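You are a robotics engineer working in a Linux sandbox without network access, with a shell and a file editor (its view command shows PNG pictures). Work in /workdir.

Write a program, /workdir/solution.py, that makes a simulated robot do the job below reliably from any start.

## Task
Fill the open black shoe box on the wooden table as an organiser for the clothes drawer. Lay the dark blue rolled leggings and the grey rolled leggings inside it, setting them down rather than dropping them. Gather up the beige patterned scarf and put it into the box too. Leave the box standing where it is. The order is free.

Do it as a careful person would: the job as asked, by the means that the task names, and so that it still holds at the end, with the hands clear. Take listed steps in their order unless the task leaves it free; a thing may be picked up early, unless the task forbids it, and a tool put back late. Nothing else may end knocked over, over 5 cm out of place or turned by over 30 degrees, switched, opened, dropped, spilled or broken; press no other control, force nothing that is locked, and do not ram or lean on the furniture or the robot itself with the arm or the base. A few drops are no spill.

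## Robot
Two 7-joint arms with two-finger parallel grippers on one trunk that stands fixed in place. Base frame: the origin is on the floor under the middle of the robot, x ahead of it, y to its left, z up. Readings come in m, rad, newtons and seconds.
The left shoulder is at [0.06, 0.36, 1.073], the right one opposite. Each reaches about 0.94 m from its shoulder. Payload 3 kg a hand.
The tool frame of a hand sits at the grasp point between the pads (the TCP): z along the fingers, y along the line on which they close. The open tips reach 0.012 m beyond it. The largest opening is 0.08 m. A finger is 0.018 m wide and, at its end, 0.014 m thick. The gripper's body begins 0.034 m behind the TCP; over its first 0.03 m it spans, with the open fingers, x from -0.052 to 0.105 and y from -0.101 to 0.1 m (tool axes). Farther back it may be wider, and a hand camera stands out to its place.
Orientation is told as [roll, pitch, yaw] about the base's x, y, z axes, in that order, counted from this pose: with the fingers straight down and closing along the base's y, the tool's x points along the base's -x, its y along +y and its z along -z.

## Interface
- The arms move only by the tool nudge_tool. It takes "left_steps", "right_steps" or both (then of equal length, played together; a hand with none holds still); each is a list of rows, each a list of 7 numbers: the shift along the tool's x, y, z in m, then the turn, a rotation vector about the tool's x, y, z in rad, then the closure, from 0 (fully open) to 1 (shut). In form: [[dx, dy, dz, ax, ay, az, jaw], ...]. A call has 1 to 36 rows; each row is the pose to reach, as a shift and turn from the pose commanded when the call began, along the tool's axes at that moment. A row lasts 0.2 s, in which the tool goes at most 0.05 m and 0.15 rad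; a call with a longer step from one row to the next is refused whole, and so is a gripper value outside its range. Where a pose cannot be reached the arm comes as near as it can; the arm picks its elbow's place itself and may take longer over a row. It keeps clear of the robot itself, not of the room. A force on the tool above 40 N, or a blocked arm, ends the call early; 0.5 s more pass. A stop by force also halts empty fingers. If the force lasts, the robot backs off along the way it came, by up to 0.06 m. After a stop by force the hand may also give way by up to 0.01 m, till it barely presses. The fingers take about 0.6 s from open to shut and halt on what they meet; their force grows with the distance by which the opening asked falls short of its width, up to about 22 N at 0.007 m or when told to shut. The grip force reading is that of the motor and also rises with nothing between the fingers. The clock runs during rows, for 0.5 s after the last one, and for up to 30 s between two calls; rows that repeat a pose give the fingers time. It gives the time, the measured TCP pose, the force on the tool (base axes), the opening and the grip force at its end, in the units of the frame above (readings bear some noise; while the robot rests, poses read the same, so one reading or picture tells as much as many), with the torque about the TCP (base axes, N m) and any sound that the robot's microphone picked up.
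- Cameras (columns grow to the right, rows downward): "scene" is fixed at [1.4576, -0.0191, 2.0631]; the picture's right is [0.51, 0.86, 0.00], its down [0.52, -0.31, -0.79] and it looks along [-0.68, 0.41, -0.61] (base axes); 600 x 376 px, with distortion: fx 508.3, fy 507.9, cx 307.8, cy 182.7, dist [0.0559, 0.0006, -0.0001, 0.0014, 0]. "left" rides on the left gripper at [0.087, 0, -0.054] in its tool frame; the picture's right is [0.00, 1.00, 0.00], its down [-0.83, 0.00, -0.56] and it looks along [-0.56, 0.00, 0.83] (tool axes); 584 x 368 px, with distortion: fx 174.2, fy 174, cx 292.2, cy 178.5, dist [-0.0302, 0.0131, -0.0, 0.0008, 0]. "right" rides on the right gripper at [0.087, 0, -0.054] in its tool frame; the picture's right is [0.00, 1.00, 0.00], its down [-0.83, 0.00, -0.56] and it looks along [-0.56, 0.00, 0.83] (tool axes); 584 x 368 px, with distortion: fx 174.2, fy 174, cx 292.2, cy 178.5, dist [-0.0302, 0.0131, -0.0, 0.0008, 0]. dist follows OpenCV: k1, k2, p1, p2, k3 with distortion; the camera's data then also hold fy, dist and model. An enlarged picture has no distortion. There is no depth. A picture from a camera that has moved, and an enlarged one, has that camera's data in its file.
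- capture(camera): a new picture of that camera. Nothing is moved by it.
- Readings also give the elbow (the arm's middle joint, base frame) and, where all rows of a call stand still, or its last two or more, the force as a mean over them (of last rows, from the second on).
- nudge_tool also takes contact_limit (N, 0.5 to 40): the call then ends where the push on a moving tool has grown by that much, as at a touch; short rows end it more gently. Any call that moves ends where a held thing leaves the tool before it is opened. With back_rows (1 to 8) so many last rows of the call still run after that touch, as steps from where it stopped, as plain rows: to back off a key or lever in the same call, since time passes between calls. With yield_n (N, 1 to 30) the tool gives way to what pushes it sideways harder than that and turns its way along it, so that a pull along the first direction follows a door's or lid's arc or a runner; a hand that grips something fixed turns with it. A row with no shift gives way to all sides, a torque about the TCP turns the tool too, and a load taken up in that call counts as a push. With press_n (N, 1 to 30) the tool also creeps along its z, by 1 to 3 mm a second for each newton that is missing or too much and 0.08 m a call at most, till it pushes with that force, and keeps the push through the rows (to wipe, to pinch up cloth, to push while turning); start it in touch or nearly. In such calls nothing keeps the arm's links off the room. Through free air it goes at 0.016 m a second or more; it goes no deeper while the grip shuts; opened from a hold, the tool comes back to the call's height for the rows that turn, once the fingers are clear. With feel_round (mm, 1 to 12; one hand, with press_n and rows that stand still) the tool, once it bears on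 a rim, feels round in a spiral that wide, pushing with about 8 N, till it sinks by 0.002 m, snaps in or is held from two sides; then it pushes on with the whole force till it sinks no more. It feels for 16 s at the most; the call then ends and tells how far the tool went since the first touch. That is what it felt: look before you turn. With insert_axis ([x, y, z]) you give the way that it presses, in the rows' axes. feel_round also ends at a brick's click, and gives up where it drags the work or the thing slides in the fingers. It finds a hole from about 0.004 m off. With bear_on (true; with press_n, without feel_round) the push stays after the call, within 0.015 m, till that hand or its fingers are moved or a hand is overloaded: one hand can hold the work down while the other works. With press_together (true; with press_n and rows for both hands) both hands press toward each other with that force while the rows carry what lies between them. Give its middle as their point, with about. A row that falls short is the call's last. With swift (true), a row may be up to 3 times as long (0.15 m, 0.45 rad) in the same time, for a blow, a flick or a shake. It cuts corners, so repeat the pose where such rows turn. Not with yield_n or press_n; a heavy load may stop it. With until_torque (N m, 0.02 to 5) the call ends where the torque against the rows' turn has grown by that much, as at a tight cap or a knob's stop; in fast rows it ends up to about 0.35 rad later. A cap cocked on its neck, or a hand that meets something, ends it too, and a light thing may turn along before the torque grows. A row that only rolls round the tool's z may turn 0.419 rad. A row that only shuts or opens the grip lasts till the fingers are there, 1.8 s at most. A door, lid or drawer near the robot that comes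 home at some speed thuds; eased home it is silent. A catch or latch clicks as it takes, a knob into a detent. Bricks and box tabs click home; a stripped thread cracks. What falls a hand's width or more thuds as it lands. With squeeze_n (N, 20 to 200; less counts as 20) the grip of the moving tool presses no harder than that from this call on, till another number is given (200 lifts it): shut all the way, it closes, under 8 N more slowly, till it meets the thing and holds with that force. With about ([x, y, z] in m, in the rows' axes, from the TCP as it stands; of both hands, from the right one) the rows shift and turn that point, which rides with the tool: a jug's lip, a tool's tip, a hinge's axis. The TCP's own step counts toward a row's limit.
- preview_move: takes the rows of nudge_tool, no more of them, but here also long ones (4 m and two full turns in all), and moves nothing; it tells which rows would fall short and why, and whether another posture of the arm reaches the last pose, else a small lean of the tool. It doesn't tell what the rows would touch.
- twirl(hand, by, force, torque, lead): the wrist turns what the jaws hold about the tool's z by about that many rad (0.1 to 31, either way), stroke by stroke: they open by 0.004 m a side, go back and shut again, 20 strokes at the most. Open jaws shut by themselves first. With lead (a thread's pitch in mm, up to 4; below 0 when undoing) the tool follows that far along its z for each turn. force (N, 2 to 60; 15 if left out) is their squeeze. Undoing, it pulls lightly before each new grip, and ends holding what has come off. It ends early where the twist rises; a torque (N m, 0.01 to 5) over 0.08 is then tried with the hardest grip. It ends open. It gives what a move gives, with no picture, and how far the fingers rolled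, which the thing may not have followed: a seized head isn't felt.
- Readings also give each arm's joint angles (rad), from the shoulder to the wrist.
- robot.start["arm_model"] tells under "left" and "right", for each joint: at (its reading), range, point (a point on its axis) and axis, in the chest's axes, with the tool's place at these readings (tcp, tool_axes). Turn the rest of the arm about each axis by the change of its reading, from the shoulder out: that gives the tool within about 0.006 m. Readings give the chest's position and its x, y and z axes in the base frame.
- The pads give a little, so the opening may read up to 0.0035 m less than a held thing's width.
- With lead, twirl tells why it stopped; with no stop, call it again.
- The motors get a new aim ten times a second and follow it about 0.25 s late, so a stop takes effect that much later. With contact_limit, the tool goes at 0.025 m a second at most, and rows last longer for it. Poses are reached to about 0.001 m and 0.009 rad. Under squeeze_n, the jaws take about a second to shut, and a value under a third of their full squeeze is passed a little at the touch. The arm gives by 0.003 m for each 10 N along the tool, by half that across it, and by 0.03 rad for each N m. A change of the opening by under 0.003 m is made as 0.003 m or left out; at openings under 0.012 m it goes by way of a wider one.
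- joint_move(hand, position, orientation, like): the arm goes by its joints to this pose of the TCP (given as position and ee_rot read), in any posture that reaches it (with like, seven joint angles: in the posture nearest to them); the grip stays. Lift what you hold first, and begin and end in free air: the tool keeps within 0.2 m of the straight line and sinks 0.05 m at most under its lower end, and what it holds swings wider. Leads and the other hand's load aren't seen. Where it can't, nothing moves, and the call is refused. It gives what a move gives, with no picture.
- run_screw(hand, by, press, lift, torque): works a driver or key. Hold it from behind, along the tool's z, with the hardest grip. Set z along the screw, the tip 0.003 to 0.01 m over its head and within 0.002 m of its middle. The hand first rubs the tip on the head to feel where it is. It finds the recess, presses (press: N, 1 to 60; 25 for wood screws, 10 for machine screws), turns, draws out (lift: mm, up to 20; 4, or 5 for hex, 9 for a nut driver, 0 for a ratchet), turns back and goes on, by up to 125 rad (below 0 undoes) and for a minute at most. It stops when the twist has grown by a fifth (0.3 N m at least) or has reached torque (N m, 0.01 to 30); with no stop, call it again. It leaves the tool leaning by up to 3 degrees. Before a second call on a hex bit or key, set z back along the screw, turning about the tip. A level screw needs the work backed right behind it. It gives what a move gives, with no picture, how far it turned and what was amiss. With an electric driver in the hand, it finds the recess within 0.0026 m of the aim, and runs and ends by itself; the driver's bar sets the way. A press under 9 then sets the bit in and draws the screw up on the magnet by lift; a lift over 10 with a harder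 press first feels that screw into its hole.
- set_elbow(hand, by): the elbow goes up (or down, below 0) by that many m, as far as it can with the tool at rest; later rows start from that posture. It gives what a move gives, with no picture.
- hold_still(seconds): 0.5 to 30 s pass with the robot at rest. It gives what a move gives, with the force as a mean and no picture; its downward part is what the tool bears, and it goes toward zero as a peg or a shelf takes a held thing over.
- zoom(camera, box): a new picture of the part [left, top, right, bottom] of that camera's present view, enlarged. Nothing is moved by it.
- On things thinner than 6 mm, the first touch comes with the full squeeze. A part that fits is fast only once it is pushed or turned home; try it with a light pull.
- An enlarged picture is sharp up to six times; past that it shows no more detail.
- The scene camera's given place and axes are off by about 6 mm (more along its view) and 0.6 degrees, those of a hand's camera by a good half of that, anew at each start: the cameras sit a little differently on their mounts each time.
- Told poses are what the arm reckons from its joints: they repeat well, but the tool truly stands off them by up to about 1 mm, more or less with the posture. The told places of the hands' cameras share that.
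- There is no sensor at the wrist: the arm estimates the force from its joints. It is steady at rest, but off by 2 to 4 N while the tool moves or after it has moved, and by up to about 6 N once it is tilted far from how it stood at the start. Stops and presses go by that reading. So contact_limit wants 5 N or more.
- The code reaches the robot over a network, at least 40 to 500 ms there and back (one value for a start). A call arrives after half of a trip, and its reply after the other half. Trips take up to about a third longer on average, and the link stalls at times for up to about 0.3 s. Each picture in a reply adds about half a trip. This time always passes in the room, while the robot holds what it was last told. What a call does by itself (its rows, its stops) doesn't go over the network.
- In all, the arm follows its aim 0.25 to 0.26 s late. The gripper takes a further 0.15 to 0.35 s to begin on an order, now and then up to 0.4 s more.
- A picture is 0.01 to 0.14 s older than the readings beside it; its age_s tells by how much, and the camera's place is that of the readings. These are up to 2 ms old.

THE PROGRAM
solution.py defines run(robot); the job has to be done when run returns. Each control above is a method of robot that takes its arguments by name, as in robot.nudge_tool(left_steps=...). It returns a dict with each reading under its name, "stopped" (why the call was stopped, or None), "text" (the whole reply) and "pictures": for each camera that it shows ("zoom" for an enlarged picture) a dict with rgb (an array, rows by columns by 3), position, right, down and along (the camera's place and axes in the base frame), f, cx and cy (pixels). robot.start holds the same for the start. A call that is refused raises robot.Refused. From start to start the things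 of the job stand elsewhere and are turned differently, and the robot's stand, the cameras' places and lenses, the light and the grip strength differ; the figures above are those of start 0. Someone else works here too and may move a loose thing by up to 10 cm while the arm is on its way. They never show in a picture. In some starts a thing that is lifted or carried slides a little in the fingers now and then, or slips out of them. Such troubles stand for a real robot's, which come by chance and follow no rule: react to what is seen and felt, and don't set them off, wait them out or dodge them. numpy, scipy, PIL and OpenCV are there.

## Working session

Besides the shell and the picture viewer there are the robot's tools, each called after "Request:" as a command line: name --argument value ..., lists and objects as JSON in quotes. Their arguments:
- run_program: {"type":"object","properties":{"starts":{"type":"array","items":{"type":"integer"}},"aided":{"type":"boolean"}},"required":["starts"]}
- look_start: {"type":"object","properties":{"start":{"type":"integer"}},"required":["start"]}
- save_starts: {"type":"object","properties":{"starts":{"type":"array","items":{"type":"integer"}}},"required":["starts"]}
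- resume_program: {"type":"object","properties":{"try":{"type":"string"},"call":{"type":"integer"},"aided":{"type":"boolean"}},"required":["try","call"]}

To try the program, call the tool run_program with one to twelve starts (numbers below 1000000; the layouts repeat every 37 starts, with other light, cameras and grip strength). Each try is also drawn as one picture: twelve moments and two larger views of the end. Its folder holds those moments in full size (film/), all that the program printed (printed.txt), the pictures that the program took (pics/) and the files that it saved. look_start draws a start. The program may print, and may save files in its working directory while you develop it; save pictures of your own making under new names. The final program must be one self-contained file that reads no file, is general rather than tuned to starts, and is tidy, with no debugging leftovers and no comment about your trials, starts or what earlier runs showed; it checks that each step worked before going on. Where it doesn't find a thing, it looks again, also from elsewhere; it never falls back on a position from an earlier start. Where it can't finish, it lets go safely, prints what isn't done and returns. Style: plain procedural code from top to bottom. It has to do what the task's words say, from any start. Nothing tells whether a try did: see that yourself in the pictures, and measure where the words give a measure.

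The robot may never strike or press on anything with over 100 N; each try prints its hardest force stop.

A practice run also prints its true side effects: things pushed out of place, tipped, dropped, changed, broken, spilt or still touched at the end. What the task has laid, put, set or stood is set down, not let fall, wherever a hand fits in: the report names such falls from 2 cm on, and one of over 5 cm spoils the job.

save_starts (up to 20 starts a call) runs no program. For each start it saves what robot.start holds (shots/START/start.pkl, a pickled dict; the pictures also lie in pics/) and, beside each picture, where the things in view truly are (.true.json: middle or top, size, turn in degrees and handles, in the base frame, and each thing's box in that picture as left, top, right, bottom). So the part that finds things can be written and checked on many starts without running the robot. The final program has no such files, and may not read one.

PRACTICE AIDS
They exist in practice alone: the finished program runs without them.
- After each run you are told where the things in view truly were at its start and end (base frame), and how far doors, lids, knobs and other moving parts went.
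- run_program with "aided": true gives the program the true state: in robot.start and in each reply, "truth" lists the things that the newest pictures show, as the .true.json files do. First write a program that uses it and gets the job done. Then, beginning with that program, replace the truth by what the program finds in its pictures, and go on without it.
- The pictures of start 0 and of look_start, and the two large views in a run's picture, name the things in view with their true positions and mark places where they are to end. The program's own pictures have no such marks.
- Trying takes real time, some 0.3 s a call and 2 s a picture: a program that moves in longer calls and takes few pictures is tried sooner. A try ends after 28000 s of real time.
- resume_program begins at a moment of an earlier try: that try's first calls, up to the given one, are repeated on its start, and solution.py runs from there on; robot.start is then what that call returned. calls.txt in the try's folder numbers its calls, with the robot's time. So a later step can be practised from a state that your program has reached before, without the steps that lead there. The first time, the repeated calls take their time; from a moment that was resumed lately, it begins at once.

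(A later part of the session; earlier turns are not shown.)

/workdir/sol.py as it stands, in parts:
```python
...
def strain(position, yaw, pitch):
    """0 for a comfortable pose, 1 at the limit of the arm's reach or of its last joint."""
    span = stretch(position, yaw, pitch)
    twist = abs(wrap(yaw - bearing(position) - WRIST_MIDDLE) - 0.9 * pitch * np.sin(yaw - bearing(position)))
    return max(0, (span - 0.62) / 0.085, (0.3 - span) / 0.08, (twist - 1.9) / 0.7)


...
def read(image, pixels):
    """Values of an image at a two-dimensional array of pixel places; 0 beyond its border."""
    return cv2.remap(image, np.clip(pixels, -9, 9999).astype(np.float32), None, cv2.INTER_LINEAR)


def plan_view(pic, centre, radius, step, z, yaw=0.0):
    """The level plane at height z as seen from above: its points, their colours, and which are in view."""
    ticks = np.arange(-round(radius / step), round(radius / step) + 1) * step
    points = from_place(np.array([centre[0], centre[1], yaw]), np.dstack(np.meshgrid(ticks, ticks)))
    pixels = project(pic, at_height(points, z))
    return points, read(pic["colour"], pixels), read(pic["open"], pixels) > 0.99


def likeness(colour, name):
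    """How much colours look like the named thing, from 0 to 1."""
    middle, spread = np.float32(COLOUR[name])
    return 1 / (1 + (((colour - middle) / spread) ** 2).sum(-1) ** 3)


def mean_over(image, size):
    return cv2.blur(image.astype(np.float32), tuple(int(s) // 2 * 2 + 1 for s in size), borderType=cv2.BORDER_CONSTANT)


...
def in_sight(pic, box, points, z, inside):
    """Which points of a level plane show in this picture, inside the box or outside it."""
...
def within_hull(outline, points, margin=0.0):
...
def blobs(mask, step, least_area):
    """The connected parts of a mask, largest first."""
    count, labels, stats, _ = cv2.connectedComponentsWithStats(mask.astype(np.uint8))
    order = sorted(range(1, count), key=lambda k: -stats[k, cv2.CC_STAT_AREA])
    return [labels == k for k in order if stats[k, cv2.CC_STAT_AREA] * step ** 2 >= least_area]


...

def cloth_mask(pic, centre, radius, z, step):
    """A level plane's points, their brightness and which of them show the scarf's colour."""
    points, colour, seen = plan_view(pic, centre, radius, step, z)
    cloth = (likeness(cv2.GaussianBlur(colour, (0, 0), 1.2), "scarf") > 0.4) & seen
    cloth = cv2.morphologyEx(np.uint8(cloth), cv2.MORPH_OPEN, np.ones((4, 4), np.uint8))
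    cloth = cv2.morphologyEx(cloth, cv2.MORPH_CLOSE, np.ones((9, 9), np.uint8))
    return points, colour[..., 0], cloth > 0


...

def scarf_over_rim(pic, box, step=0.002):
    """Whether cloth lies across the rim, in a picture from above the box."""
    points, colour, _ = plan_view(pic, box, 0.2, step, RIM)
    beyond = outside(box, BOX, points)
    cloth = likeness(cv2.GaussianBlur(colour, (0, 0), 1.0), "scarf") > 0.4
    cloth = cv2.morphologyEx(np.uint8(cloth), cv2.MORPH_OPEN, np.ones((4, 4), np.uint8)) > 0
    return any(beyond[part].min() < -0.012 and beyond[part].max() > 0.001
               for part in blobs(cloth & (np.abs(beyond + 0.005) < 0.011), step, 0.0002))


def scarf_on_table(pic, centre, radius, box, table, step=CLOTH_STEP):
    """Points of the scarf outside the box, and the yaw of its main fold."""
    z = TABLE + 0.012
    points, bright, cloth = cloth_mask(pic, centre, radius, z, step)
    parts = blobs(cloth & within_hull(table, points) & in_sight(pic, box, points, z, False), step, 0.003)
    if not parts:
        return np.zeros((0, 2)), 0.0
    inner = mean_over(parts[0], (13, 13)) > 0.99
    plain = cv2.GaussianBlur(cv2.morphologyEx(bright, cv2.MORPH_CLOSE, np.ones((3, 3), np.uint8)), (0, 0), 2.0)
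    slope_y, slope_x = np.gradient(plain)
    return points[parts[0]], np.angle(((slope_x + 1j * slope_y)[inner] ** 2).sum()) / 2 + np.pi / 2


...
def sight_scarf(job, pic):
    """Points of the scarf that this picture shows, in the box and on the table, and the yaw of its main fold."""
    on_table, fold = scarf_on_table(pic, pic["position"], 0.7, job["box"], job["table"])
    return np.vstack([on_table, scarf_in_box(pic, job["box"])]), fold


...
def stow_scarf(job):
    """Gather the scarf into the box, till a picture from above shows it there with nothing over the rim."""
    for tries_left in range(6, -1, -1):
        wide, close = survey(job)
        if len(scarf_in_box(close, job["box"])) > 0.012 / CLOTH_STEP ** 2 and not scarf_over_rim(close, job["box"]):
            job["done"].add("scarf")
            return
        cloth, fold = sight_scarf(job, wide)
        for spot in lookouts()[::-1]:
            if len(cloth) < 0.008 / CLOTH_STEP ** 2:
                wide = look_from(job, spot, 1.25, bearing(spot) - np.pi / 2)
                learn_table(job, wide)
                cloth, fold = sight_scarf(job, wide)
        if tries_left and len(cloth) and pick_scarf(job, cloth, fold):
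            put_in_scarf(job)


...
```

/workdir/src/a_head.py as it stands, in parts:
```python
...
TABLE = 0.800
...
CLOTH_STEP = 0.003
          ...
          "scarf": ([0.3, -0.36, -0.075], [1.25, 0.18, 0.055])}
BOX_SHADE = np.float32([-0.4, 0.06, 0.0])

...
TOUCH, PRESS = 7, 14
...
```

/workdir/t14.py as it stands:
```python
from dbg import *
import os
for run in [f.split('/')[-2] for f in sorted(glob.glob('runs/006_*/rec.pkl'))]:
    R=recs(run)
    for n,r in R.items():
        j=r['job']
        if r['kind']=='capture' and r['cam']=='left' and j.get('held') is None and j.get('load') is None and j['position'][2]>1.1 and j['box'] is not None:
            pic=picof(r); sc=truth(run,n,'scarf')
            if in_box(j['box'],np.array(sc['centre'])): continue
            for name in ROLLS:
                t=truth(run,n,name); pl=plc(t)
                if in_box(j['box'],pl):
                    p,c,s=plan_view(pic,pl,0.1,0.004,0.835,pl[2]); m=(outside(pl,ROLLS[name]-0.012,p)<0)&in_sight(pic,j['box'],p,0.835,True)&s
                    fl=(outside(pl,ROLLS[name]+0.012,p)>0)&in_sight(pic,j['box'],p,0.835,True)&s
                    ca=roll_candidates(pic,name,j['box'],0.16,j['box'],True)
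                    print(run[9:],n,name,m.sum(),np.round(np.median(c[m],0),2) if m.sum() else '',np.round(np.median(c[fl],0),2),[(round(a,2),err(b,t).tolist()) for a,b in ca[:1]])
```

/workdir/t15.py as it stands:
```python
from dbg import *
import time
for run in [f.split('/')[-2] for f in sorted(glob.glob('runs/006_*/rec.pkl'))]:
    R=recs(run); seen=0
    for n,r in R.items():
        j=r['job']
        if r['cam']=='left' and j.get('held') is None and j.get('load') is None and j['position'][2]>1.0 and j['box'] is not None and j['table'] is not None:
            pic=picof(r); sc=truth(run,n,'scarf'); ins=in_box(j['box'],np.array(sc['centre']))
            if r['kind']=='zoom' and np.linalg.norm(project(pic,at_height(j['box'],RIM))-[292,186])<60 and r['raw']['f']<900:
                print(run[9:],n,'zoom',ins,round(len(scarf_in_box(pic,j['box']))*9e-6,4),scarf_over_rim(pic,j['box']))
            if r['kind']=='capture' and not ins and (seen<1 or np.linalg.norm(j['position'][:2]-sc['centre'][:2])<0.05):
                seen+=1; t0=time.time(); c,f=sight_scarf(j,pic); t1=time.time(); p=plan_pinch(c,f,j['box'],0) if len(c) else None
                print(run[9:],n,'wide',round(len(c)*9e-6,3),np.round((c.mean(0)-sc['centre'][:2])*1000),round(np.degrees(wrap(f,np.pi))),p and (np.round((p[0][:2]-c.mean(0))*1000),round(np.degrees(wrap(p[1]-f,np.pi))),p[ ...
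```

View /workdir/pics/a.png

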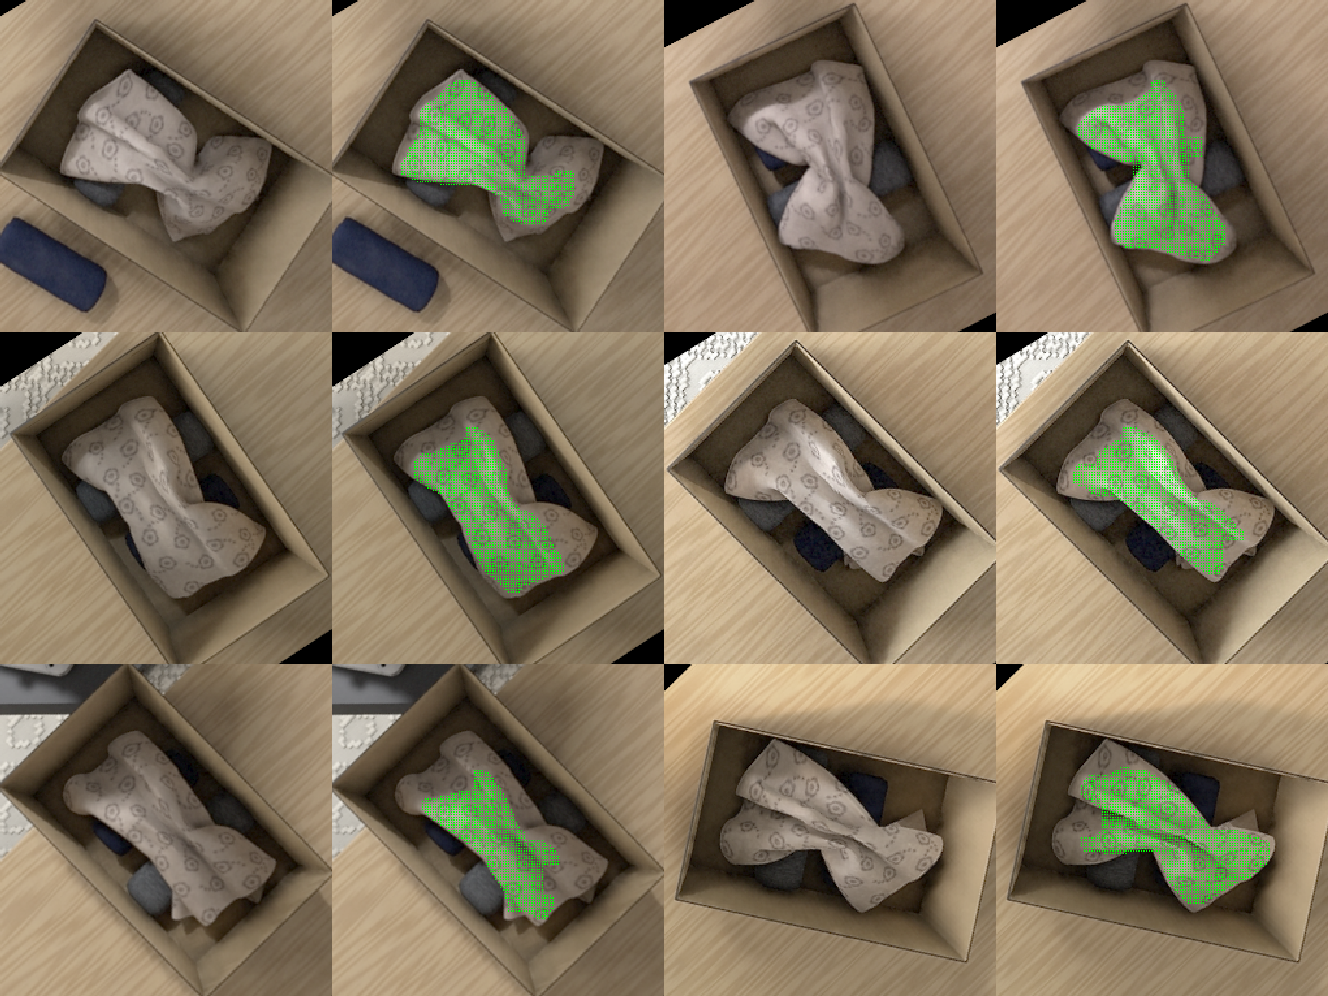

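```bash
cd /workdir; cat > ed.py <<'E'
def sub(f,a,b,n=1):
    f='/workdir/src/'+f; s=open(f).read(); assert s.count(a)==n,(f,a,s.count(a)); open(f,'w').write(s.replace(a,b))
def between(f,a,b,new):
    f='/workdir/src/'+f; s=open(f).read(); i=s.index(a); j=s.index(b,i+1) if b else len(s); open(f,'w').write(s[:i]+new+s[j:])
E
python - <<'E'
from ed import *
sub('a_head.py','[-0.4, 0.06, 0.0]','[-0.5, 0.08, 0.0]')
sub('b_geom.py','(twist - 1.9) / 0.7','(twist - 1.9) / 0.85')
between('e_things.py','def cloth_mask','def scarf_over_rim','''def cloth_parts(pic, centre, radius, box, inside):
    """A level plane's points, their brightness and which of them show cloth, in the box or outside it."""
    z = TABLE + (0.065 if inside else 0.012)
    points, colour, seen = plan_view(pic, centre, radius, CLOTH_STEP, z)
    cloth = (likeness(cv2.GaussianBlur(colour, (0, 0), 1.2) - inside * BOX_SHADE, "scarf") > 0.4) & seen
    cloth = cv2.morphologyEx(np.uint8(cloth), cv2.MORPH_OPEN, np.ones((4, 4), np.uint8))
    cloth = cv2.morphologyEx(cloth, cv2.MORPH_CLOSE, np.ones((9, 9), np.uint8))
    return points, colour[..., 0], (cloth > 0) & in_sight(pic, box, points, z, inside)


def scarf_in_box(pic, box):
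    """Points of the scarf inside the box."""
    points, _, cloth = cloth_parts(pic, box, 0.19, box, True)
    return np.vstack([np.zeros((0, 2))] + [points[part] for part in blobs(cloth, CLOTH_STEP, 0.002)])


''')
between('e_things.py','def scarf_on_table',None,'''def scarf_on_table(pic, box, table):
    """Points of the scarf outside the box, and the yaw of its main fold."""
    points, bright, cloth = cloth_parts(pic, pic["position"], 0.7, box, False)
    parts = blobs(cloth & within_hull(table, points), CLOTH_STEP, 0.003)
    if not parts:
        return np.zeros((0, 2)), 0.0
    inner = mean_over(parts[0], (13, 13)) > 0.99
    plain = cv2.GaussianBlur(cv2.morphologyEx(bright, cv2.MORPH_CLOSE, np.ones((3, 3), np.uint8)), (0, 0), 2.0)
    slope_y, slope_x = np.gradient(plain)
    return points[parts[0]], np.angle(((slope_x + 1j * slope_y)[inner] ** 2).sum()) / 2 + np.pi / 2
''')
sub('e_things.py','cloth_parts','cloth_mask',3)
sub('i_scarf.py','scarf_on_table(pic, pic["position"], 0.7, job["box"], job["table"])','scarf_on_table(pic, job["box"], job["table"])')
sub('i_scarf.py','> 0.012 / CLOTH','> 0.01 / CLOTH')
E
sh build.sh; python t15.py | grep zoom | awk '!/zoom False 0.0 False/'; python t14.py | sed 's/.*\[(//' | cut -c1-4 | sort | uniq -c | head -8; python -m pyflakes sol.py 2>&1 | head
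```

```text
1 94 zoom True 0.0218 False
1 95 zoom True 0.0218 False
12 66 zoom True 0.023 False
16 70 zoom True 0.0238 False
2 90 zoom True 0.0193 False
22 87 zoom True 0.0224 False
25 96 zoom True 0.0182 False
4 67 zoom True 0.0189 False
7 113 zoom True 0.0232 False
      2 0.83
      4 0.85
      1 0.86
      2 0.87
      2 0.89
      3 0.9,
      1 0.91
      1 0.92
python3.13: No module named pyflakes
```

Request:
run_program --starts '[75,84,102,93,78,86,101,88,104,90,97,109]' --aided true

```text
start 75: the program ran to its end; ended at 163 s after 85 calls; force stops 0; side effects: none; picture: runs/007_start75/film.png
truly, at the start (base frame, m): rolled leggings middle [0.251, 1.044, 0.82], turned -149.0 degrees; shoe box middle [0.385, 0.906, 0.858], turned 33.0 degrees; rolled leggings middle [0.047, 0.854, 0.82], turned -38.0 degrees; patterned scarf middle [0.523, 0.623, 0.807], its own corners (two of the hem, then the upper outer ends) [[0.543, 0.805, 0.801], [0.341, 0.615, 0.819], [0.51, 0.428, 0.806], [0.699, 0.607, 0.803]], the middle of its top edge [0.589, 0.516, 0.811], 34% lying open
truly, at the end (base frame, m): rolled leggings middle [0.421, 0.929, 0.824], turned 123.0 degrees; shoe box middle [0.385, 0.906, 0.858], turned 33.0 degrees; rolled leggings middle [0.351, 0.884, 0.824], turned -57.0 degrees; patterned scarf middle [0.391, 0.906, 0.855], its own corners (two of the hem, then the upper outer ends) [[0.293, 0.832, 0.805], [0.363, 0.823, 0.838], [0.538, 0.924, 0.805], [0.424, 0.994, 0.819]], the middle of its top edge [0.485, 0.961, 0.845], 16% lying open

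start 84: the program ran to its end; ended at 208 s after 99 calls; force stops 0; side effects: none; picture: runs/007_start84/film.png
truly, at the start (base frame, m): rolled leggings middle [0.293, 0.82, 0.82], turned 48.0 degrees; shoe box middle [0.575, 0.852, 0.858], turned -57.0 degrees; rolled leggings middle [0.048, 0.925, 0.82], turned -9.0 degrees; patterned scarf middle [0.629, 0.517, 0.807], its own corners (two of the hem, then the upper outer ends) [[0.649, 0.699, 0.801], [0.447, 0.509, 0.819], [0.616, 0.321, 0.806], [0.805, 0.501, 0.803]], the middle of its top edge [0.695, 0.41, 0.811], 34% lying open
truly, at the end (base frame, m): rolled leggings middle [0.55, 0.884, 0.824], turned 32.0 degrees; shoe box middle [0.576, 0.853, 0.858], turned -57.0 degrees; rolled leggings middle [0.598, 0.818, 0.824], turned 32.0 degrees; patterned scarf middle [0.575, 0.846, 0.855], its own corners (two of the hem, then the upper outer ends) [[0.527, 0.958, 0.805], [0.489, 0.883, 0.833], [0.597, 0.718, 0.805], [0.665, 0.81, 0.822]], the middle of its top edge [0.606, 0.735, 0.856], 15% lying open

start 102: the program ran to its end; ended at 186 s after 90 calls; force stops 0; side effects: none; picture: runs/007_start102/film.png
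truly, at the start (base frame, m): rolled leggings middle [0.309, 0.899, 0.82], turned 57.0 degrees; shoe box middle [0.445, 0.806, 0.858], turned -136.0 degrees; rolled leggings middle [0.086, 1.026, 0.82], turned -124.0 degrees; patterned scarf middle [0.664, 0.552, 0.807], its own corners (two of the hem, then the upper outer ends) [[0.684, 0.734, 0.801], [0.482, 0.545, 0.819], [0.652, 0.357, 0.806], [0.84, 0.537, 0.803]], the middle of its top edge [0.731, 0.446, 0.811], 34% lying open
truly, at the end (base frame, m): rolled leggings middle [0.483, 0.829, 0.824], turned 134.0 degrees; shoe box middle [0.446, 0.806, 0.858], turned -136.0 degrees; rolled leggings middle [0.417, 0.779, 0.824], turned 134.0 degrees; patterned scarf middle [0.452, 0.812, 0.857], its own corners (two of the hem, then the upper outer ends) [[0.355, 0.771, 0.806], [0.435, 0.718, 0.831], [0.581, 0.853, 0.805], [0.462, 0.901, 0.816]], the middle of its top edge [0.534, 0.88, 0.845], 15% lying open

start 93: the program ran to its end; ended at 189 s after 104 calls; force stops 0; side effects: none; picture: runs/007_start93/film.png
truly, at the start (base frame, m): rolled leggings middle [0.117, 0.907, 0.82], turned -114.0 degrees; shoe box middle [0.365, 1.029, 0.858], turned -18.0 degrees; rolled leggings middle [0.017, 1.123, 0.82], turned 39.0 degrees; patterned scarf middle [0.523, 0.623, 0.807], its own corners (two of the hem, then the upper outer ends) [[0.543, 0.805, 0.801], [0.341, 0.615, 0.819], [0.51, 0.428, 0.806], [0.699, 0.607, 0.803]], the middle of its top edge [0.589, 0.516, 0.811], 34% lying open
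truly, at the end (base frame, m): rolled leggings middle [0.329, 1.047, 0.824], turned 71.0 degrees; shoe box middle [0.365, 1.029, 0.858], turned -18.0 degrees; rolled leggings middle [0.017, 1.123, 0.82], turned 39.0 degrees; patterned scarf middle [0.371, 1.026, 0.848], its own corners (two of the hem, then the upper outer ends) [[0.307, 1.108, 0.816], [0.281, 0.993, 0.837], [0.455, 0.927, 0.805], [0.459, 1.037, 0.805]], the middle of its top edge [0.466, 0.973, 0.841], 16% lying open
Not done: the grey leggings could not be laid into the box.

start 78: the program ran to its end; ended at 155 s after 77 calls; force stops 0; side effects: none; picture: runs/007_start78/film.png
truly, at the start (base frame, m): rolled leggings middle [0.043, 0.855, 0.82], turned -33.0 degrees; shoe box middle [0.209, 0.676, 0.858], turned 46.0 degrees; rolled leggings middle [-0.029, 1.085, 0.82], turned 83.0 degrees; patterned scarf middle [0.452, 0.552, 0.807], its own corners (two of the hem, then the upper outer ends) [[0.472, 0.734, 0.801], [0.27, 0.545, 0.819], [0.44, 0.357, 0.806], [0.628, 0.537, 0.803]], the middle of its top edge [0.519, 0.446, 0.811], 34% lying open
truly, at the end (base frame, m): rolled leggings middle [0.185, 0.642, 0.824], turned -44.0 degrees; shoe box middle [0.209, 0.677, 0.858], turned 46.0 degrees; rolled leggings middle [0.241, 0.705, 0.824], turned 136.0 degrees; patterned scarf middle [0.21, 0.676, 0.857], its own corners (two of the hem, then the upper outer ends) [[0.111, 0.621, 0.805], [0.208, 0.585, 0.836], [0.342, 0.753, 0.805], [0.218, 0.77, 0.835]], the middle of its top edge [0.275, 0.763, 0.847], 16% lying open
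truly, parts that move: iron heat dial turns from 0 (shut) to 270 (open) degrees: 0 at the start, 0 to 0 on the way, 0 at the end

start 86: the program ran to its end; ended at 156 s after 77 calls; force stops 0; side effects: none; picture: runs/007_start86/film.png
truly, at the start (base frame, m): rolled leggings middle [0.002, 0.892, 0.82], turned -149.0 degrees; shoe box middle [0.337, 0.901, 0.858], turned -115.0 degrees; rolled leggings middle [0.15, 1.106, 0.82], turned -143.0 degrees; patterned scarf middle [0.452, 0.623, 0.807], its own corners (two of the hem, then the upper outer ends) [[0.472, 0.805, 0.801], [0.27, 0.615, 0.819], [0.44, 0.428, 0.806], [0.628, 0.607, 0.803]], the middle of its top edge [0.519, 0.516, 0.811], 34% lying open
truly, at the end (base frame, m): rolled leggings middle [0.321, 0.864, 0.824], turned 154.0 degrees; shoe box middle [0.339, 0.901, 0.858], turned -115.0 degrees; rolled leggings middle [0.353, 0.939, 0.824], turned 157.0 degrees; patterned scarf middle [0.343, 0.903, 0.856], its own corners (two of the hem, then the upper outer ends) [[0.257, 0.83, 0.805], [0.371, 0.811, 0.837], [0.437, 1.015, 0.805], [0.319, 0.991, 0.83]], the middle of its top edge [0.381, 1.002, 0.842], 16% lying open

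start 101: the program ran to its end; ended at 191 s after 91 calls; force stops 0; side effects: none; picture: runs/007_start101/film.png
truly, at the start (base frame, m): rolled leggings middle [0.329, 0.709, 0.82], turned -79.0 degrees; shoe box middle [0.555, 0.861, 0.858], turned 117.0 degrees; rolled leggings middle [0.006, 1.067, 0.82], turned -149.0 degrees; patterned scarf middle [0.664, 0.552, 0.807], its own corners (two of the hem, then the upper outer ends) [[0.684, 0.734, 0.801], [0.482, 0.545, 0.819], [0.652, 0.357, 0.806], [0.84, 0.537, 0.803]], the middle of its top edge [0.731, 0.446, 0.811], 34% lying open
truly, at the end (base frame, m): rolled leggings middle [0.565, 0.818, 0.824], turned -154.0 degrees; shoe box middle [0.555, 0.861, 0.858], turned 117.0 degrees; rolled leggings middle [0.537, 0.898, 0.824], turned -153.0 degrees; patterned scarf middle [0.555, 0.861, 0.854], its own corners (two of the hem, then the upper outer ends) [[0.538, 0.968, 0.805], [0.471, 0.902, 0.834], [0.571, 0.711, 0.805], [0.637, 0.811, 0.82]], the middle of its top edge [0.596, 0.761, 0.842], 14% lying open
truly, parts that move: iron heat dial turns from 0 (shut) to 270 (open) degrees: 0 at the start, 0 to 0 on the way, 0 at the end

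start 88: the program ran to its end; ended at 158 s after 75 calls; force stops 0; side effects: none; picture: runs/007_start88/film.png
truly, at the start (base frame, m): rolled leggings middle [0.345, 1.038, 0.82], turned -127.0 degrees; shoe box middle [0.473, 0.827, 0.858], turned 44.0 degrees; rolled leggings middle [0.034, 1.087, 0.82], turned 33.0 degrees; patterned scarf middle [0.664, 0.552, 0.807], its own corners (two of the hem, then the upper outer ends) [[0.684, 0.734, 0.801], [0.482, 0.545, 0.819], [0.652, 0.357, 0.806], [0.84, 0.537, 0.803]], the middle of its top edge [0.731, 0.446, 0.811], 34% lying open
truly, at the end (base frame, m): rolled leggings middle [0.5, 0.854, 0.824], turned -47.0 degrees; shoe box middle [0.473, 0.827, 0.858], turned 44.0 degrees; rolled leggings middle [0.442, 0.799, 0.824], turned -46.0 degrees; patterned scarf middle [0.48, 0.829, 0.857], its own corners (two of the hem, then the upper outer ends) [[0.384, 0.773, 0.805], [0.47, 0.737, 0.838], [0.619, 0.859, 0.805], [0.494, 0.915, 0.81]], the middle of its top edge [0.565, 0.89, 0.843], 15% lying open
truly, parts that move: iron heat dial turns from 0 (shut) to 270 (open) degrees: 0 at the start, 0 to 0 on the way, 0 at the end

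start 104: the program ran to its end; ended at 164 s after 90 calls; force stops 0; side effects: none; picture: runs/007_start104/film.png
truly, at the start (base frame, m): rolled leggings middle [0.143, 1.017, 0.82], turned 172.0 degrees; shoe box middle [0.288, 0.854, 0.858], turned -122.0 degrees; rolled leggings middle [-0.02, 1.118, 0.82], turned -97.0 degrees; patterned scarf middle [0.452, 0.553, 0.807], its own corners (two of the hem, then the upper outer ends) [[0.472, 0.734, 0.801], [0.27, 0.545, 0.819], [0.44, 0.357, 0.806], [0.628, 0.537, 0.803]], the middle of its top edge [0.519, 0.446, 0.811], 34% lying open
truly, at the end (base frame, m): rolled leggings middle [0.313, 0.887, 0.824], turned 148.0 degrees; shoe box middle [0.287, 0.856, 0.858], turned -122.0 degrees; rolled leggings middle [0.268, 0.818, 0.824], turned -31.0 degrees; patterned scarf middle [0.29, 0.86, 0.856], its own corners (two of the hem, then the upper outer ends) [[0.214, 0.776, 0.805], [0.297, 0.765, 0.835], [0.409, 0.944, 0.805], [0.283, 0.952, 0.819]], the middle of its top edge [0.353, 0.95, 0.844], 15% lying open
truly, parts that move: iron heat dial turns from 0 (shut) to 270 (open) degrees: 0 at the start, 0 to 0 on the way, 0 at the end

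start 90: the program ran to its end; ended at 159 s after 78 calls; force stops 0; side effects: none; picture: runs/007_start90/film.png
truly, at the start (base frame, m): rolled leggings middle [0.127, 0.993, 0.82], turned -37.0 degrees; shoe box middle [0.505, 0.779, 0.858], turned 19.0 degrees; rolled leggings middle [0.028, 1.089, 0.82], turned 33.0 degrees; patterned scarf middle [0.664, 0.553, 0.807], its own corners (two of the hem, then the upper outer ends) [[0.684, 0.734, 0.801], [0.482, 0.545, 0.819], [0.652, 0.357, 0.806], [0.84, 0.537, 0.803]], the middle of its top edge [0.731, 0.446, 0.811], 34% lying open
truly, at the end (base frame, m): rolled leggings middle [0.545, 0.793, 0.824], turned 108.0 degrees; shoe box middle [0.506, 0.779, 0.858], turned 19.0 degrees; rolled leggings middle [0.469, 0.765, 0.824], turned -71.0 degrees; patterned scarf middle [0.515, 0.776, 0.855], its own corners (two of the hem, then the upper outer ends) [[0.398, 0.74, 0.812], [0.457, 0.704, 0.834], [0.654, 0.773, 0.805], [0.566, 0.86, 0.822]], the middle of its top edge [0.629, 0.789, 0.852], 15% lying open
truly, parts that move: iron heat dial turns from 0 (shut) to 270 (open) degrees: 0 at the start, 0 to 0 on the way, 0 at the end

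start 97: the program ran to its end; ended at 141 s after 73 calls; force stops 0; side effects: none; picture: runs/007_start97/film.png
truly, at the start (base frame, m): rolled leggings middle [0.095, 0.806, 0.82], turned 53.0 degrees; shoe box middle [0.318, 0.743, 0.858], turned -135.0 degrees; rolled leggings middle [0.177, 1.095, 0.82], turned 84.0 degrees; patterned scarf middle [0.523, 0.553, 0.807], its own corners (two of the hem, then the upper outer ends) [[0.543, 0.734, 0.801], [0.341, 0.545, 0.819], [0.51, 0.357, 0.806], [0.699, 0.537, 0.803]], the middle of its top edge [0.589, 0.446, 0.811], 34% lying open
truly, at the end (base frame, m): rolled leggings middle [0.289, 0.715, 0.824], turned -45.0 degrees; shoe box middle [0.318, 0.743, 0.858], turned -135.0 degrees; rolled leggings middle [0.349, 0.772, 0.824], turned 136.0 degrees; patterned scarf middle [0.327, 0.747, 0.857], its own corners (two of the hem, then the upper outer ends) [[0.221, 0.715, 0.81], [0.303, 0.65, 0.826], [0.447, 0.807, 0.805], [0.348, 0.842, 0.811]], the middle of its top edge [0.425, 0.794, 0.85], 14% lying open
truly, parts that move: iron heat dial turns from 0 (shut) to 270 (open) degrees: 0 at the start, 0 to 0 on the way, 0 at the end

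start 109: the program ran to its end; ended at 144 s after 76 calls; force stops 0; side effects: none; picture: runs/007_start109/film.png
truly, at the start (base frame, m): rolled leggings middle [0.268, 0.867, 0.82], turned 130.0 degrees; shoe box middle [0.479, 0.801, 0.858], turned 43.0 degrees; rolled leggings middle [0.064, 1.087, 0.82], turned 82.0 degrees; patterned scarf middle [0.664, 0.553, 0.807], its own corners (two of the hem, then the upper outer ends) [[0.684, 0.734, 0.801], [0.482, 0.545, 0.819], [0.652, 0.357, 0.806], [0.84, 0.537, 0.803]], the middle of its top edge [0.731, 0.446, 0.811], 34% lying open
truly, at the end (base frame, m): rolled leggings middle [0.514, 0.827, 0.824], turned 133.0 degrees; shoe box middle [0.479, 0.801, 0.858], turned 43.0 degrees; rolled leggings middle [0.449, 0.773, 0.824], turned 133.0 degrees; patterned scarf middle [0.482, 0.803, 0.857], its own corners (two of the hem, then the upper outer ends) [[0.39, 0.738, 0.805], [0.466, 0.712, 0.833], [0.626, 0.845, 0.805], [0.504, 0.896, 0.821]], the middle of its top edge [0.563, 0.874, 0.842], 16% lying open
```

```bash
cd /workdir; cut -c1-200 runs/007_start93/log.txt | sed -n 1,62p
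```

```text
#1 t0       TRUE blue [0.117, 0.907, 0.82] -114.0 0 [0.8, 0.839]
#1 t0       TRUE box [0.365, 1.029, 0.858] -18.0 0 [0.8, 0.916]
#1 t0       TRUE grey [0.017, 1.123, 0.82] 39.0 0 [0.8, 0.84]
#1 t0       TRUE scarf [0.523, 0.623, 0.807]   0.844
#1 t0    box_candidates -> ((0.739 [0.365 1.040 2.880]) (0.545 [0.349 0.996 2.827]) (0.538 [0.382 0.930 1.257]))  
#2 t5.5     nudge_tool  [0.305, 0.9056, 1.1998] [-0.003, 0.349, 1.145] w 0.08 g 0.0 F [-0.9, 0.2, -1.2] q7 -0.178 
#3 t5.5    box_candidates -> ((0.533 [0.339 1.041 2.775]) (0.472 [0.310 0.905 2.618]) (0.445 [0.415 1.077 1.100]))  
#4 t5.5    box_candidates -> ((0.740 [0.364 1.034 2.827]) (0.392 [0.376 1.073 2.845]) (0.382 [0.297 1.055 2.810]))  
#4 t5.5    fit_box -> ([0.366 1.035 2.824] 1.000)  
#4 t5.5    survey -> ({pic} {pic}) [0.366 1.035 2.824] 
#5 t11.2     nudge_tool  [0.4142, 0.9925, 1.0991] [0.0, 0.352, -0.425] w 0.08 g 0.1 F [-3.6, 0.8, 0.0] q7 -1.477 
#7 t11.2    fit_box -> ([0.372 1.029 2.829] 0.978)  
#7 t11.2    survey -> ({pic} {pic}) [0.372 1.029 2.829] 
#8 t14.9     nudge_tool  [0.3444, 0.9706, 1.2502] [-0.002, 0.349, -2.007] w 0.08 g 0.0 F [-1.0, 1.3, -1.3] q7 -3.18 
#10 t14.9    fit_box -> ([0.366 1.022 2.827] 0.979)  
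#10 t14.9    survey -> ({pic} {pic}) [0.366 1.022 2.827] 
#10 t14.9    fit_mount -> ([-0.001 -0.002 -0.006 0.006 -0.003 -0.003] [0.366 1.029 2.828] 0.068)  
#10 t14.9    calibrate -> None [-0.001 -0.002 -0.006 0.006 -0.003 -0.003] 
#11 t16.4     nudge_tool  [0.3395, 0.9722, 1.2489] [-0.001, 0.349, -2.004] w 0.08 g 0.1 F [-0.3, -0.1, -1.2] q7 -3.185 
#13 t16.4    fit_box -> ([0.366 1.029 2.827] 0.990)  
#13 t16.4    survey -> ({pic} {pic}) [0.366 1.029 2.827] 
#13 t16.4    roll_candidates grey -> ()  
#13 t16.4    roll_candidates grey -> ((1.005 [0.015 1.124 0.698]) (0.788 [-0.157 1.508 0.698]) (0.640 [0.035 1.435 0.698]))  
#14 t16.4    fit_roll grey -> ([0.017 1.124 0.820 0.676 -0.004] 0.967 1.000)  
#14 t16.4    roll_candidates blue -> ()  
#14 t16.4    roll_candidates blue -> ((0.910 [0.121 0.915 1.222]) (0.651 [0.125 0.916 0.698]) (0.597 [0.119 0.908 1.745]))  
#15 t16.4    fit_roll blue -> ([0.116 0.907 0.820 1.151 -0.002] 1.000 0.625)  
#15 t16.4    take_stock -> None {grey:[0.017 1.124 0.676] blue:[0.116 0.907 1.151]} 
#15 t16.4 >> pick_roll grey
#16 t22.5     nudge_tool  [0.2316, 1.0214, 1.1546] [0.002, 0.344, -0.052] w 0.08 g 0.0 F [0.2, -0.6, -0.5] q7 -1.403 
#17 t24.8     nudge_tool  [0.1813, 1.0443, 1.1095] [0.0, 0.347, 0.847] w 0.08 g 0.0 F [-1.4, 0.9, -1.0] q7 -0.644 
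#17 t24.8    approach_roll grey -> False  
#17 t24.8    pick_roll grey -> False  
#18 t28.1     nudge_tool  [0.2601, 1.0074, 1.1796] [-0.005, 0.353, -0.576] w 0.08 g 0.1 F [-1.1, 1.9, -1.3] q7 -1.759 
#19 t31.3     nudge_tool  [0.3394, 0.9707, 1.2501] [0.003, 0.349, -2.007] w 0.08 g 0.0 F [-1.6, 0.6, -0.5] q7 -3.175 
#21 t31.3    fit_box -> ([0.366 1.029 2.827] 0.990)  
#21 t31.3    survey -> ({pic} {pic}) [0.366 1.029 2.827] 
#21 t31.3    roll_candidates grey -> ()  
#21 t31.3    roll_candidates grey -> ((1.005 [0.022 1.122 0.698]) (0.811 [-0.154 1.503 0.698]) (0.610 [0.035 1.433 0.698]))  
#22 t31.3    fit_roll grey -> ([0.017 1.124 0.820 0.675 -0.005] 1.000 1.000)  
#22 t31.3    roll_candidates blue -> ()  
#22 t31.3    roll_candidates blue -> ((0.911 [0.120 0.913 1.222]) (0.651 [0.125 0.914 0.698]) (0.595 [0.118 0.912 1.745]))  
#23 t31.3    fit_roll blue -> ([0.116 0.907 0.820 1.152 -0.002] 0.970 0.500)  
#23 t31.3    take_stock -> None {grey:[0.017 1.124 0.675] blue:[0.116 0.907 1.152]} 
#23 t31.3 >> pick_roll grey
#24 t37.4     nudge_tool  [0.2319, 1.022, 1.1555] [0.007, 0.347, -0.059] w 0.08 g 0.0 F [-0.6, -0.2, -0.3] q7 -1.365 
#25 t40.0     nudge_tool  [0.1837, 1.0437, 1.113] [-0.003, 0.347, 0.801] w 0.08 g 0.1 F [-2.3, 1.9, -1.5] q7 -0.668 
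#25 t40.0    approach_roll grey -> False  
#25 t40.0    pick_roll grey -> False  
#26 t43.2     nudge_tool  [0.2622, 1.0073, 1.1805] [-0.005, 0.351, -0.598] w 0.08 g 0.1 F [-2.6, 2.3, 0.0] q7 -1.763 
#27 t46.4     nudge_tool  [0.3392, 0.972, 1.2496] [0.003, 0.349, -2.003] w 0.08 g 0.1 F [-1.1, -0.3, -1.0] q7 -3.163 
#29 t46.4    fit_box -> ([0.366 1.029 2.827] 0.990)  
#29 t46.4    survey -> ({pic} {pic}) [0.366 1.029 2.827] 
#29 t46.4    roll_candidates grey -> ()  
#29 t46.4    roll_candidates grey -> ((1.006 [0.022 1.124 0.698]) (0.812 [-0.154 1.504 0.698]) (0.675 [0.035 1.435 0.698]))  
#30 t46.4    fit_roll grey -> ([0.017 1.124 0.820 0.676 -0.005] 0.978 1.000)  
#30 t46.4    roll_candidates blue -> ()  
#30 t46.4    roll_candidates blue -> ((0.899 [0.120 0.915 1.222]) (0.639 [0.124 0.916 0.698]) (0.587 [0.118 0.908 1.745]))  
#31 t46.4    fit_roll blue -> ([0.116 0.907 0.820 1.152 -0.002] 1.000 0.500)  
#31 t46.4    take_stock -> None {grey:[0.017 1.124 0.676] blue:[0.116 0.907 1.152]} 
#31 t46.4 >> pick_roll blue
#32 t51.8     nudge_tool  [0.2267, 0.9385, 1.1077] [0.002, 0.351, -0.42] w 0.08 g 0.1 F [-0.7, 2.5, 1.3] q7 -1.492 
```

```bash
cd /workdir; cat > rv.py <<'E'
"""Condensed review of runs: events and failures."""
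import sys,glob,re
for f in sorted(glob.glob(f'/workdir/runs/{sys.argv[1]}_*/log.txt')):
    o=[]
    for l in open(f):
        n=l.split()[0] if l.startswith('#') else ''
        m=re.search(r'>> (\w+) ?(\w*)',l)
        if m: o.append({'pick_roll':'P','set_down_roll':'S','drag_roll':'DRAG','put_back':'PUTBACK','pick_scarf':'Ps','put_in_scarf':'Ss'}[m[1]]+m[2][:1]); continue
        m=re.search(r'(\w+)(?: (?:grey|blue))? -> (False|None)',l)
        if m and m[1] not in('calibrate','take_stock','scarf_over_rim','put_in_scarf','put_back'): o.append(f'!{m[1]}{n}')
        if 'scarf_over_rim -> True' in l: o.append('OVERRIM'+n)
        m=re.search(r'fit_mount -> .* (\S+)\)',l)
        if m: o.append('cal'+m[1][:4])
        m=re.search(r'q7 \S+ (.+)',l)
        if m and m[1].strip() and 'changed by as much' not in m[1]: o.append(f'[{n} {m[1].strip()[:90]}]')
        if "'contact_limit': 14" in l: o.append('press')
        if 'Traceback' in l: o.append('CRASH')
    print(f.split('/')[-2][4:],*o)
E
python rv.py 007
```

```text
start101 cal0.07 Pg S Pb !pick_roll#45 Pb S Ps Ss
start102 cal0.43 Pg S Pb DRAGb S Ps Ss
start104 cal0.51 Pg !pick_roll#23 Pg S press Pb S Ps Ss
start109 cal0.09 Pg S Pb S Ps Ss
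start75 cal0.08 Pg S Pb DRAGb S Ps Ss
start78 cal0.47 Pg S press Pb S Ps Ss
start84 cal0.22 Pg !pick_roll#23 Pb S Pg S Ps Ss
start86 cal0.04 Pg S press Pb S Ps Ss
start88 cal0.04 Pg S Pb S Ps Ss
start90 cal0.31 Pg S Pb S Ps Ss
start93 cal0.06 Pg !approach_roll#17 !pick_roll#17 Pg !approach_roll#25 !pick_roll#25 Pb S Pg !approach_roll#55 !pick_roll#55 Pg !approach_roll#63 !pick_roll#63 Pg !approach_roll#70 !pick_roll#70 Pg !approach_roll#78 !pick_roll#78 Ps Ss
start97 cal0.40 Pg S Pb S Ps Ss
```

```bash
cd /workdir; cat > lg.sh <<'E'
#!/bin/sh
# usage: lg.sh run from to
awk -v a=$2 -v b=$3 '{n=substr($1,2)+0} n>=a && n<=b' /workdir/runs/$1/log.txt | sed 's/   */ /g; s/nudge_tool//; s/(left hand): the force on the tool changed by as much as was asked.*/TOUCH/' | grep -v -E "${4:-NOTHING}" | cut -c1-190
E
chmod +x lg.sh; ./lg.sh 007_start101 38 45; echo; ./lg.sh 007_start104 16 23; echo; ./lg.sh 007_start84 16 23; echo;  ./lg.sh 007_start86 22 34
```

```text
#38 t74.4  [0.4191, 0.7619, 1.1076] [-0.004, 0.346, -0.294] w 0.0799 g 0.1 F [0.6, 2.0, 1.9] q7 -0.946 
#39 t78.7  [0.328, 0.7071, 0.966] [0.003, 0.353, 1.776] w 0.0799 g 0.1 F [1.8, 1.6, 3.0] q7 0.616 
#40 t78.7 roll_candidates blue -> ((0.906 [0.328 0.703 1.745]) (0.624 [0.327 0.701 2.269]) (0.579 [0.327 0.708 1.222])) 
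#40 t78.7 fit_roll blue -> ([0.328 0.710 0.819 1.766 0.004] 1.000 1.000) 
#40 t78.7 fit_roll blue -> ([0.328 0.710 0.819 1.767 0.003] 1.000 1.000) 
#40 t78.7 box_stands -> True 
#40 t78.7 approach_roll blue -> True 
#41 t80.6  [0.3275, 0.71, 0.966] [0.0, 0.347, 1.766] w 0.0799 g 0.1 F [2.2, 1.4, 3.0] q7 0.606 
#42 t82.0  [0.3285, 0.7105, 0.9365] [0.0, 0.346, 1.766] w 0.0799 g 0.0 F [0.3, 0.1, 3.2] q7 0.581 
#43 t86.5  {'contact_limit': 7} [0.3284, 0.7095, 0.8505] [-0.002, 0.345, 1.764] w 0.0799 g 0.0 F [0.0, 0.8, 4.3] q7 0.487 stopped in row 4 TOUCH
#43 t86.5 TRUE blue [0.363, 0.653, 0.819] -78.0 0 [0.799, 0.839]
#44 t87.7  [0.3285, 0.7095, 0.8507] [0.0, 0.345, 1.764] w 0.0799 g 0.0 F [0.3, 0.7, 4.4] q7 0.489 
#45 t89.4  [0.328, 0.7098, 0.9659] [0.0, 0.346, 1.766] w 0.0799 g 0.0 F [1.5, -2.2, 1.7] q7 0.607 
#45 t89.4 pick_roll blue -> False 

#16 t24.0  [0.1354, 0.9938, 1.108] [0.004, 0.354, -0.281] w 0.0799 g 0.0 F [-1.4, 0.1, 1.2] q7 -1.496 
#17 t27.3  [-0.0243, 1.1199, 0.9653] [0.007, 0.346, -1.69] w 0.0799 g 0.0 F [-0.1, -0.7, 1.3] q7 -3.295 
#17 t27.3 TRUE iron heat dial [-0.032, 1.467, 0.887] None
#17 t27.3 TRUE iron [-0.043, 1.457, 0.884] 45.0 0 [0.808, 0.959]
#17 t27.3 TRUE silicone iron rest [-0.043, 1.457, 0.804] -135.0 0 [0.8, 0.808]
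#18 t27.3 roll_candidates grey -> ((1.008 [-0.024 1.121 1.396]) (0.572 [-0.024 1.121 1.920]) (0.436 [-0.024 1.121 0.873])) 
#18 t27.3 fit_roll grey -> ([-0.022 1.118 0.821 1.452 -0.003] 1.000 1.000) 
#18 t27.3 fit_roll grey -> ([-0.022 1.118 0.821 1.453 -0.003] 1.000 1.000) 
#18 t27.3 box_stands -> True 
#18 t27.3 approach_roll grey -> True 
#19 t28.9  [-0.0216, 1.1179, 0.9661] [-0.007, 0.349, -1.691] w 0.0799 g 0.0 F [-2.0, 2.1, 0.8] q7 -3.281 
#20 t30.1  [-0.0225, 1.118, 0.9355] [0.002, 0.353, -1.688] w 0.0799 g 0.0 F [-2.3, 0.1, 1.3] q7 -3.283 
#21 t34.5  {'contact_limit': 7} [-0.0221, 1.117, 0.8526] [0.0, 0.346, -1.686] w 0.0799 g 0.1 F [-2.7, -2.0, 1.9] q7 -3.26 stopped in row 4 TOUCH
#21 t34.5 TRUE grey [-0.077, 1.069, 0.819] -94.0 0 [0.799, 0.839]
#22 t35.6  [-0.022, 1.117, 0.8528] [0.002, 0.346, -1.686] w 0.0799 g 0.1 F [-2.1, -2.3, 1.7] q7 -3.262 
#23 t37.2  [-0.0217, 1.1168, 0.9656] [0.004, 0.346, -1.686] w 0.0799 g 0.0 F [-2.1, -0.1, 0.8] q7 -3.283 
#23 t37.2 pick_roll grey -> False 

#16 t29.3  [0.287, 0.8665, 1.1069] [-0.007, 0.349, 0.312] w 0.08 g 0.0 F [0.3, -1.1, 0.4] q7 -0.733 
#17 t34.5  [0.0456, 0.9276, 0.9665] [0.003, 0.351, 2.996] w 0.08 g 0.0 F [1.6, -1.1, 0.9] q7 0.955 
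#18 t34.5 roll_candidates grey -> ((0.985 [0.050 0.926 2.967]) (0.492 [0.045 0.927 0.349]) (0.459 [0.045 0.927 2.443])) 
#18 t34.5 fit_roll grey -> ([0.047 0.926 0.820 2.995 0.005] 1.000 1.000) 
#18 t34.5 fit_roll grey -> ([0.047 0.926 0.820 2.996 0.005] 1.000 1.000) 
#18 t34.5 box_stands -> True 
#18 t34.5 approach_roll grey -> True 
#19 t36.8  [0.0481, 0.9254, 0.966] [-0.002, 0.342, 3.0] w 0.08 g 0.1 F [-0.8, -0.7, 1.2] q7 0.967 
#20 t38.3  [0.0474, 0.9258, 0.9357] [0.003, 0.351, 2.993] w 0.08 g 0.0 F [-0.1, -0.3, 0.8] q7 0.909 
#21 t43.1  {'contact_limit': 7} [0.0469, 0.9261, 0.8475] [-0.003, 0.353, 2.991] w 0.08 g 0.1 F [0.0, -0.6, 0.9] q7 0.764 stopped in row 4 TOUCH
#21 t43.1 TRUE grey [0.128, 0.89, 0.819] -10.0 0 [0.799, 0.84]
#22 t44.4  [0.047, 0.9262, 0.8479] [-0.005, 0.353, 2.991] w 0.08 g 0.0 F [0.2, -0.5, 2.2] q7 0.763 
#23 t46.3  [0.0477, 0.9259, 0.9658] [0.004, 0.349, 2.993] w 0.08 g 0.0 F [-0.2, -2.0, -0.6] q7 0.953 
#23 t46.3 pick_roll grey -> False 

#22 t38.2 fit_roll grey -> ([0.151 1.106 0.824 0.630 -0.016] 1.000 1.000) 
#22 t38.2 measure_held -> True [0.001 -0.000 -0.003 -0.007 -0.065] [0.151 1.106 0.824 0.630 -0.016]
#22 t38.2 plan_set_down grey -> ([0.355 0.940 0.821] -0.430 0.305) 
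#23 t41.0  [0.1505, 1.1055, 0.9657] [0.0, 0.049, 0.637] w 0.0475 g 19.5 F [-0.9, 1.8, -3.2] q7 -0.834 
#23 t41.0 TRUE grey [0.15, 1.105, 0.965] -143.0 0 [0.945, 0.985]
#23 t41.0 pick_roll grey -> True 
#23 t41.0 >> set_down_roll
#23 t41.0 plan_set_down grey -> ([0.355 0.940 0.821] -0.430 0.305) 
#24 t42.6  [0.1508, 1.1061, 0.9737] [0.0, 0.049, 0.637] w 0.0475 g 19.4 F [-0.5, 2.1, -2.9] q7 -0.834 
#24 t42.6 TRUE grey [0.15, 1.105, 0.973] -143.0 0 [0.953, 0.993]
#25 t46.4  [0.3563, 0.9411, 0.9787] [0.002, 0.311, -0.422] w 0.0473 g 19.4 F [-1.7, 1.6, -1.7] q7 -1.251 
#25 t46.4 TRUE grey [0.355, 0.942, 0.977] 156.0 16 [0.932, 1.022]
#26 t46.4 fit_roll grey -> ([0.357 0.940 0.982 -0.432 0.256] 1.000 1.000) 
#26 t46.4 measure_held -> True [0.000 -0.001 -0.003 -0.010 -0.055] [0.357 0.940 0.982 -0.432 0.256]
#26 t46.4 fit_box -> ([0.337 0.901 1.133] 0.966) 
#26 t46.4 check_over_box -> True [0.337 0.901 1.133] 
#26 t46.4 plan_set_down grey -> ([0.355 0.940 0.821] -0.428 0.305) 
#27 t48.4  [0.354, 0.9404, 0.9733] [-0.007, 0.307, -0.433] w 0.0473 g 19.2 F [-2.6, 0.3, -1.6] q7 -1.264 
#27 t48.4 TRUE grey [0.353, 0.941, 0.972] 155.0 16 [0.927, 1.017]
#28 t54.8  {'contact_limit': 7} [0.3551, 0.9403, 0.8445] [0.007, 0.298, -0.431] w 0.0475 g 19.1 F [-2.4, 1.0, -2.8] q7 -1.175 stopped in row 5 TOUCH
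#28 t54.8 TRUE grey [0.354, 0.941, 0.843] 156.0 11 [0.806, 0.88]
#29 t54.8 fit_roll grey -> ([0.355 0.940 0.847 -0.430 0.172] 1.000 1.000) 
#29 t54.8 measure_held -> True [0.001 -0.000 -0.002 0.001 -0.126] [0.355 0.940 0.847 -0.430 0.172]
#30 t57.2  {'contact_limit': 14} [0.3557, 0.9397, 0.8277] [0.0, 0.309, -0.426] w 0.0478 g 20.2 F [-1.3, 1.1, 2.1] q7 -1.155 stopped in row 3 TOUCH
#30 t57.2 TRUE grey [0.354, 0.94, 0.826] 157.0 6 [0.804, 0.849]
#31 t57.2 fit_roll grey -> ([0.354 0.940 0.829 -0.407 0.009] 1.000 1.000) 
#31 t57.2 measure_held -> True [0.002 -0.000 -0.000 0.019 -0.300] [0.354 0.940 0.829 -0.407 0.009]
#31 t57.2 lower_roll -> True 
#32 t59.2  [0.3551, 0.9398, 0.8266] [0.0, 0.309, -0.426] w 0.0679 g 0.1 F [-1.8, 0.6, 1.1] q7 -1.155 
#32 t59.2 TRUE grey [0.353, 0.939, 0.824] 157.0 0 [0.804, 0.844]
#33 t61.2  [0.3553, 0.9395, 0.9667] [0.0, 0.307, -0.426] w 0.0679 g 0.0 F [-1.7, 1.3, -1.7] q7 -1.257 
#33 t61.2 set_down_roll -> True 
#34 t64.8  [0.3089, 0.8454, 1.2493] [-0.004, 0.345, -2.049] w 0.08 g 0.2 F [0.4, 2.6, -0.9] q7 -3.14 
```

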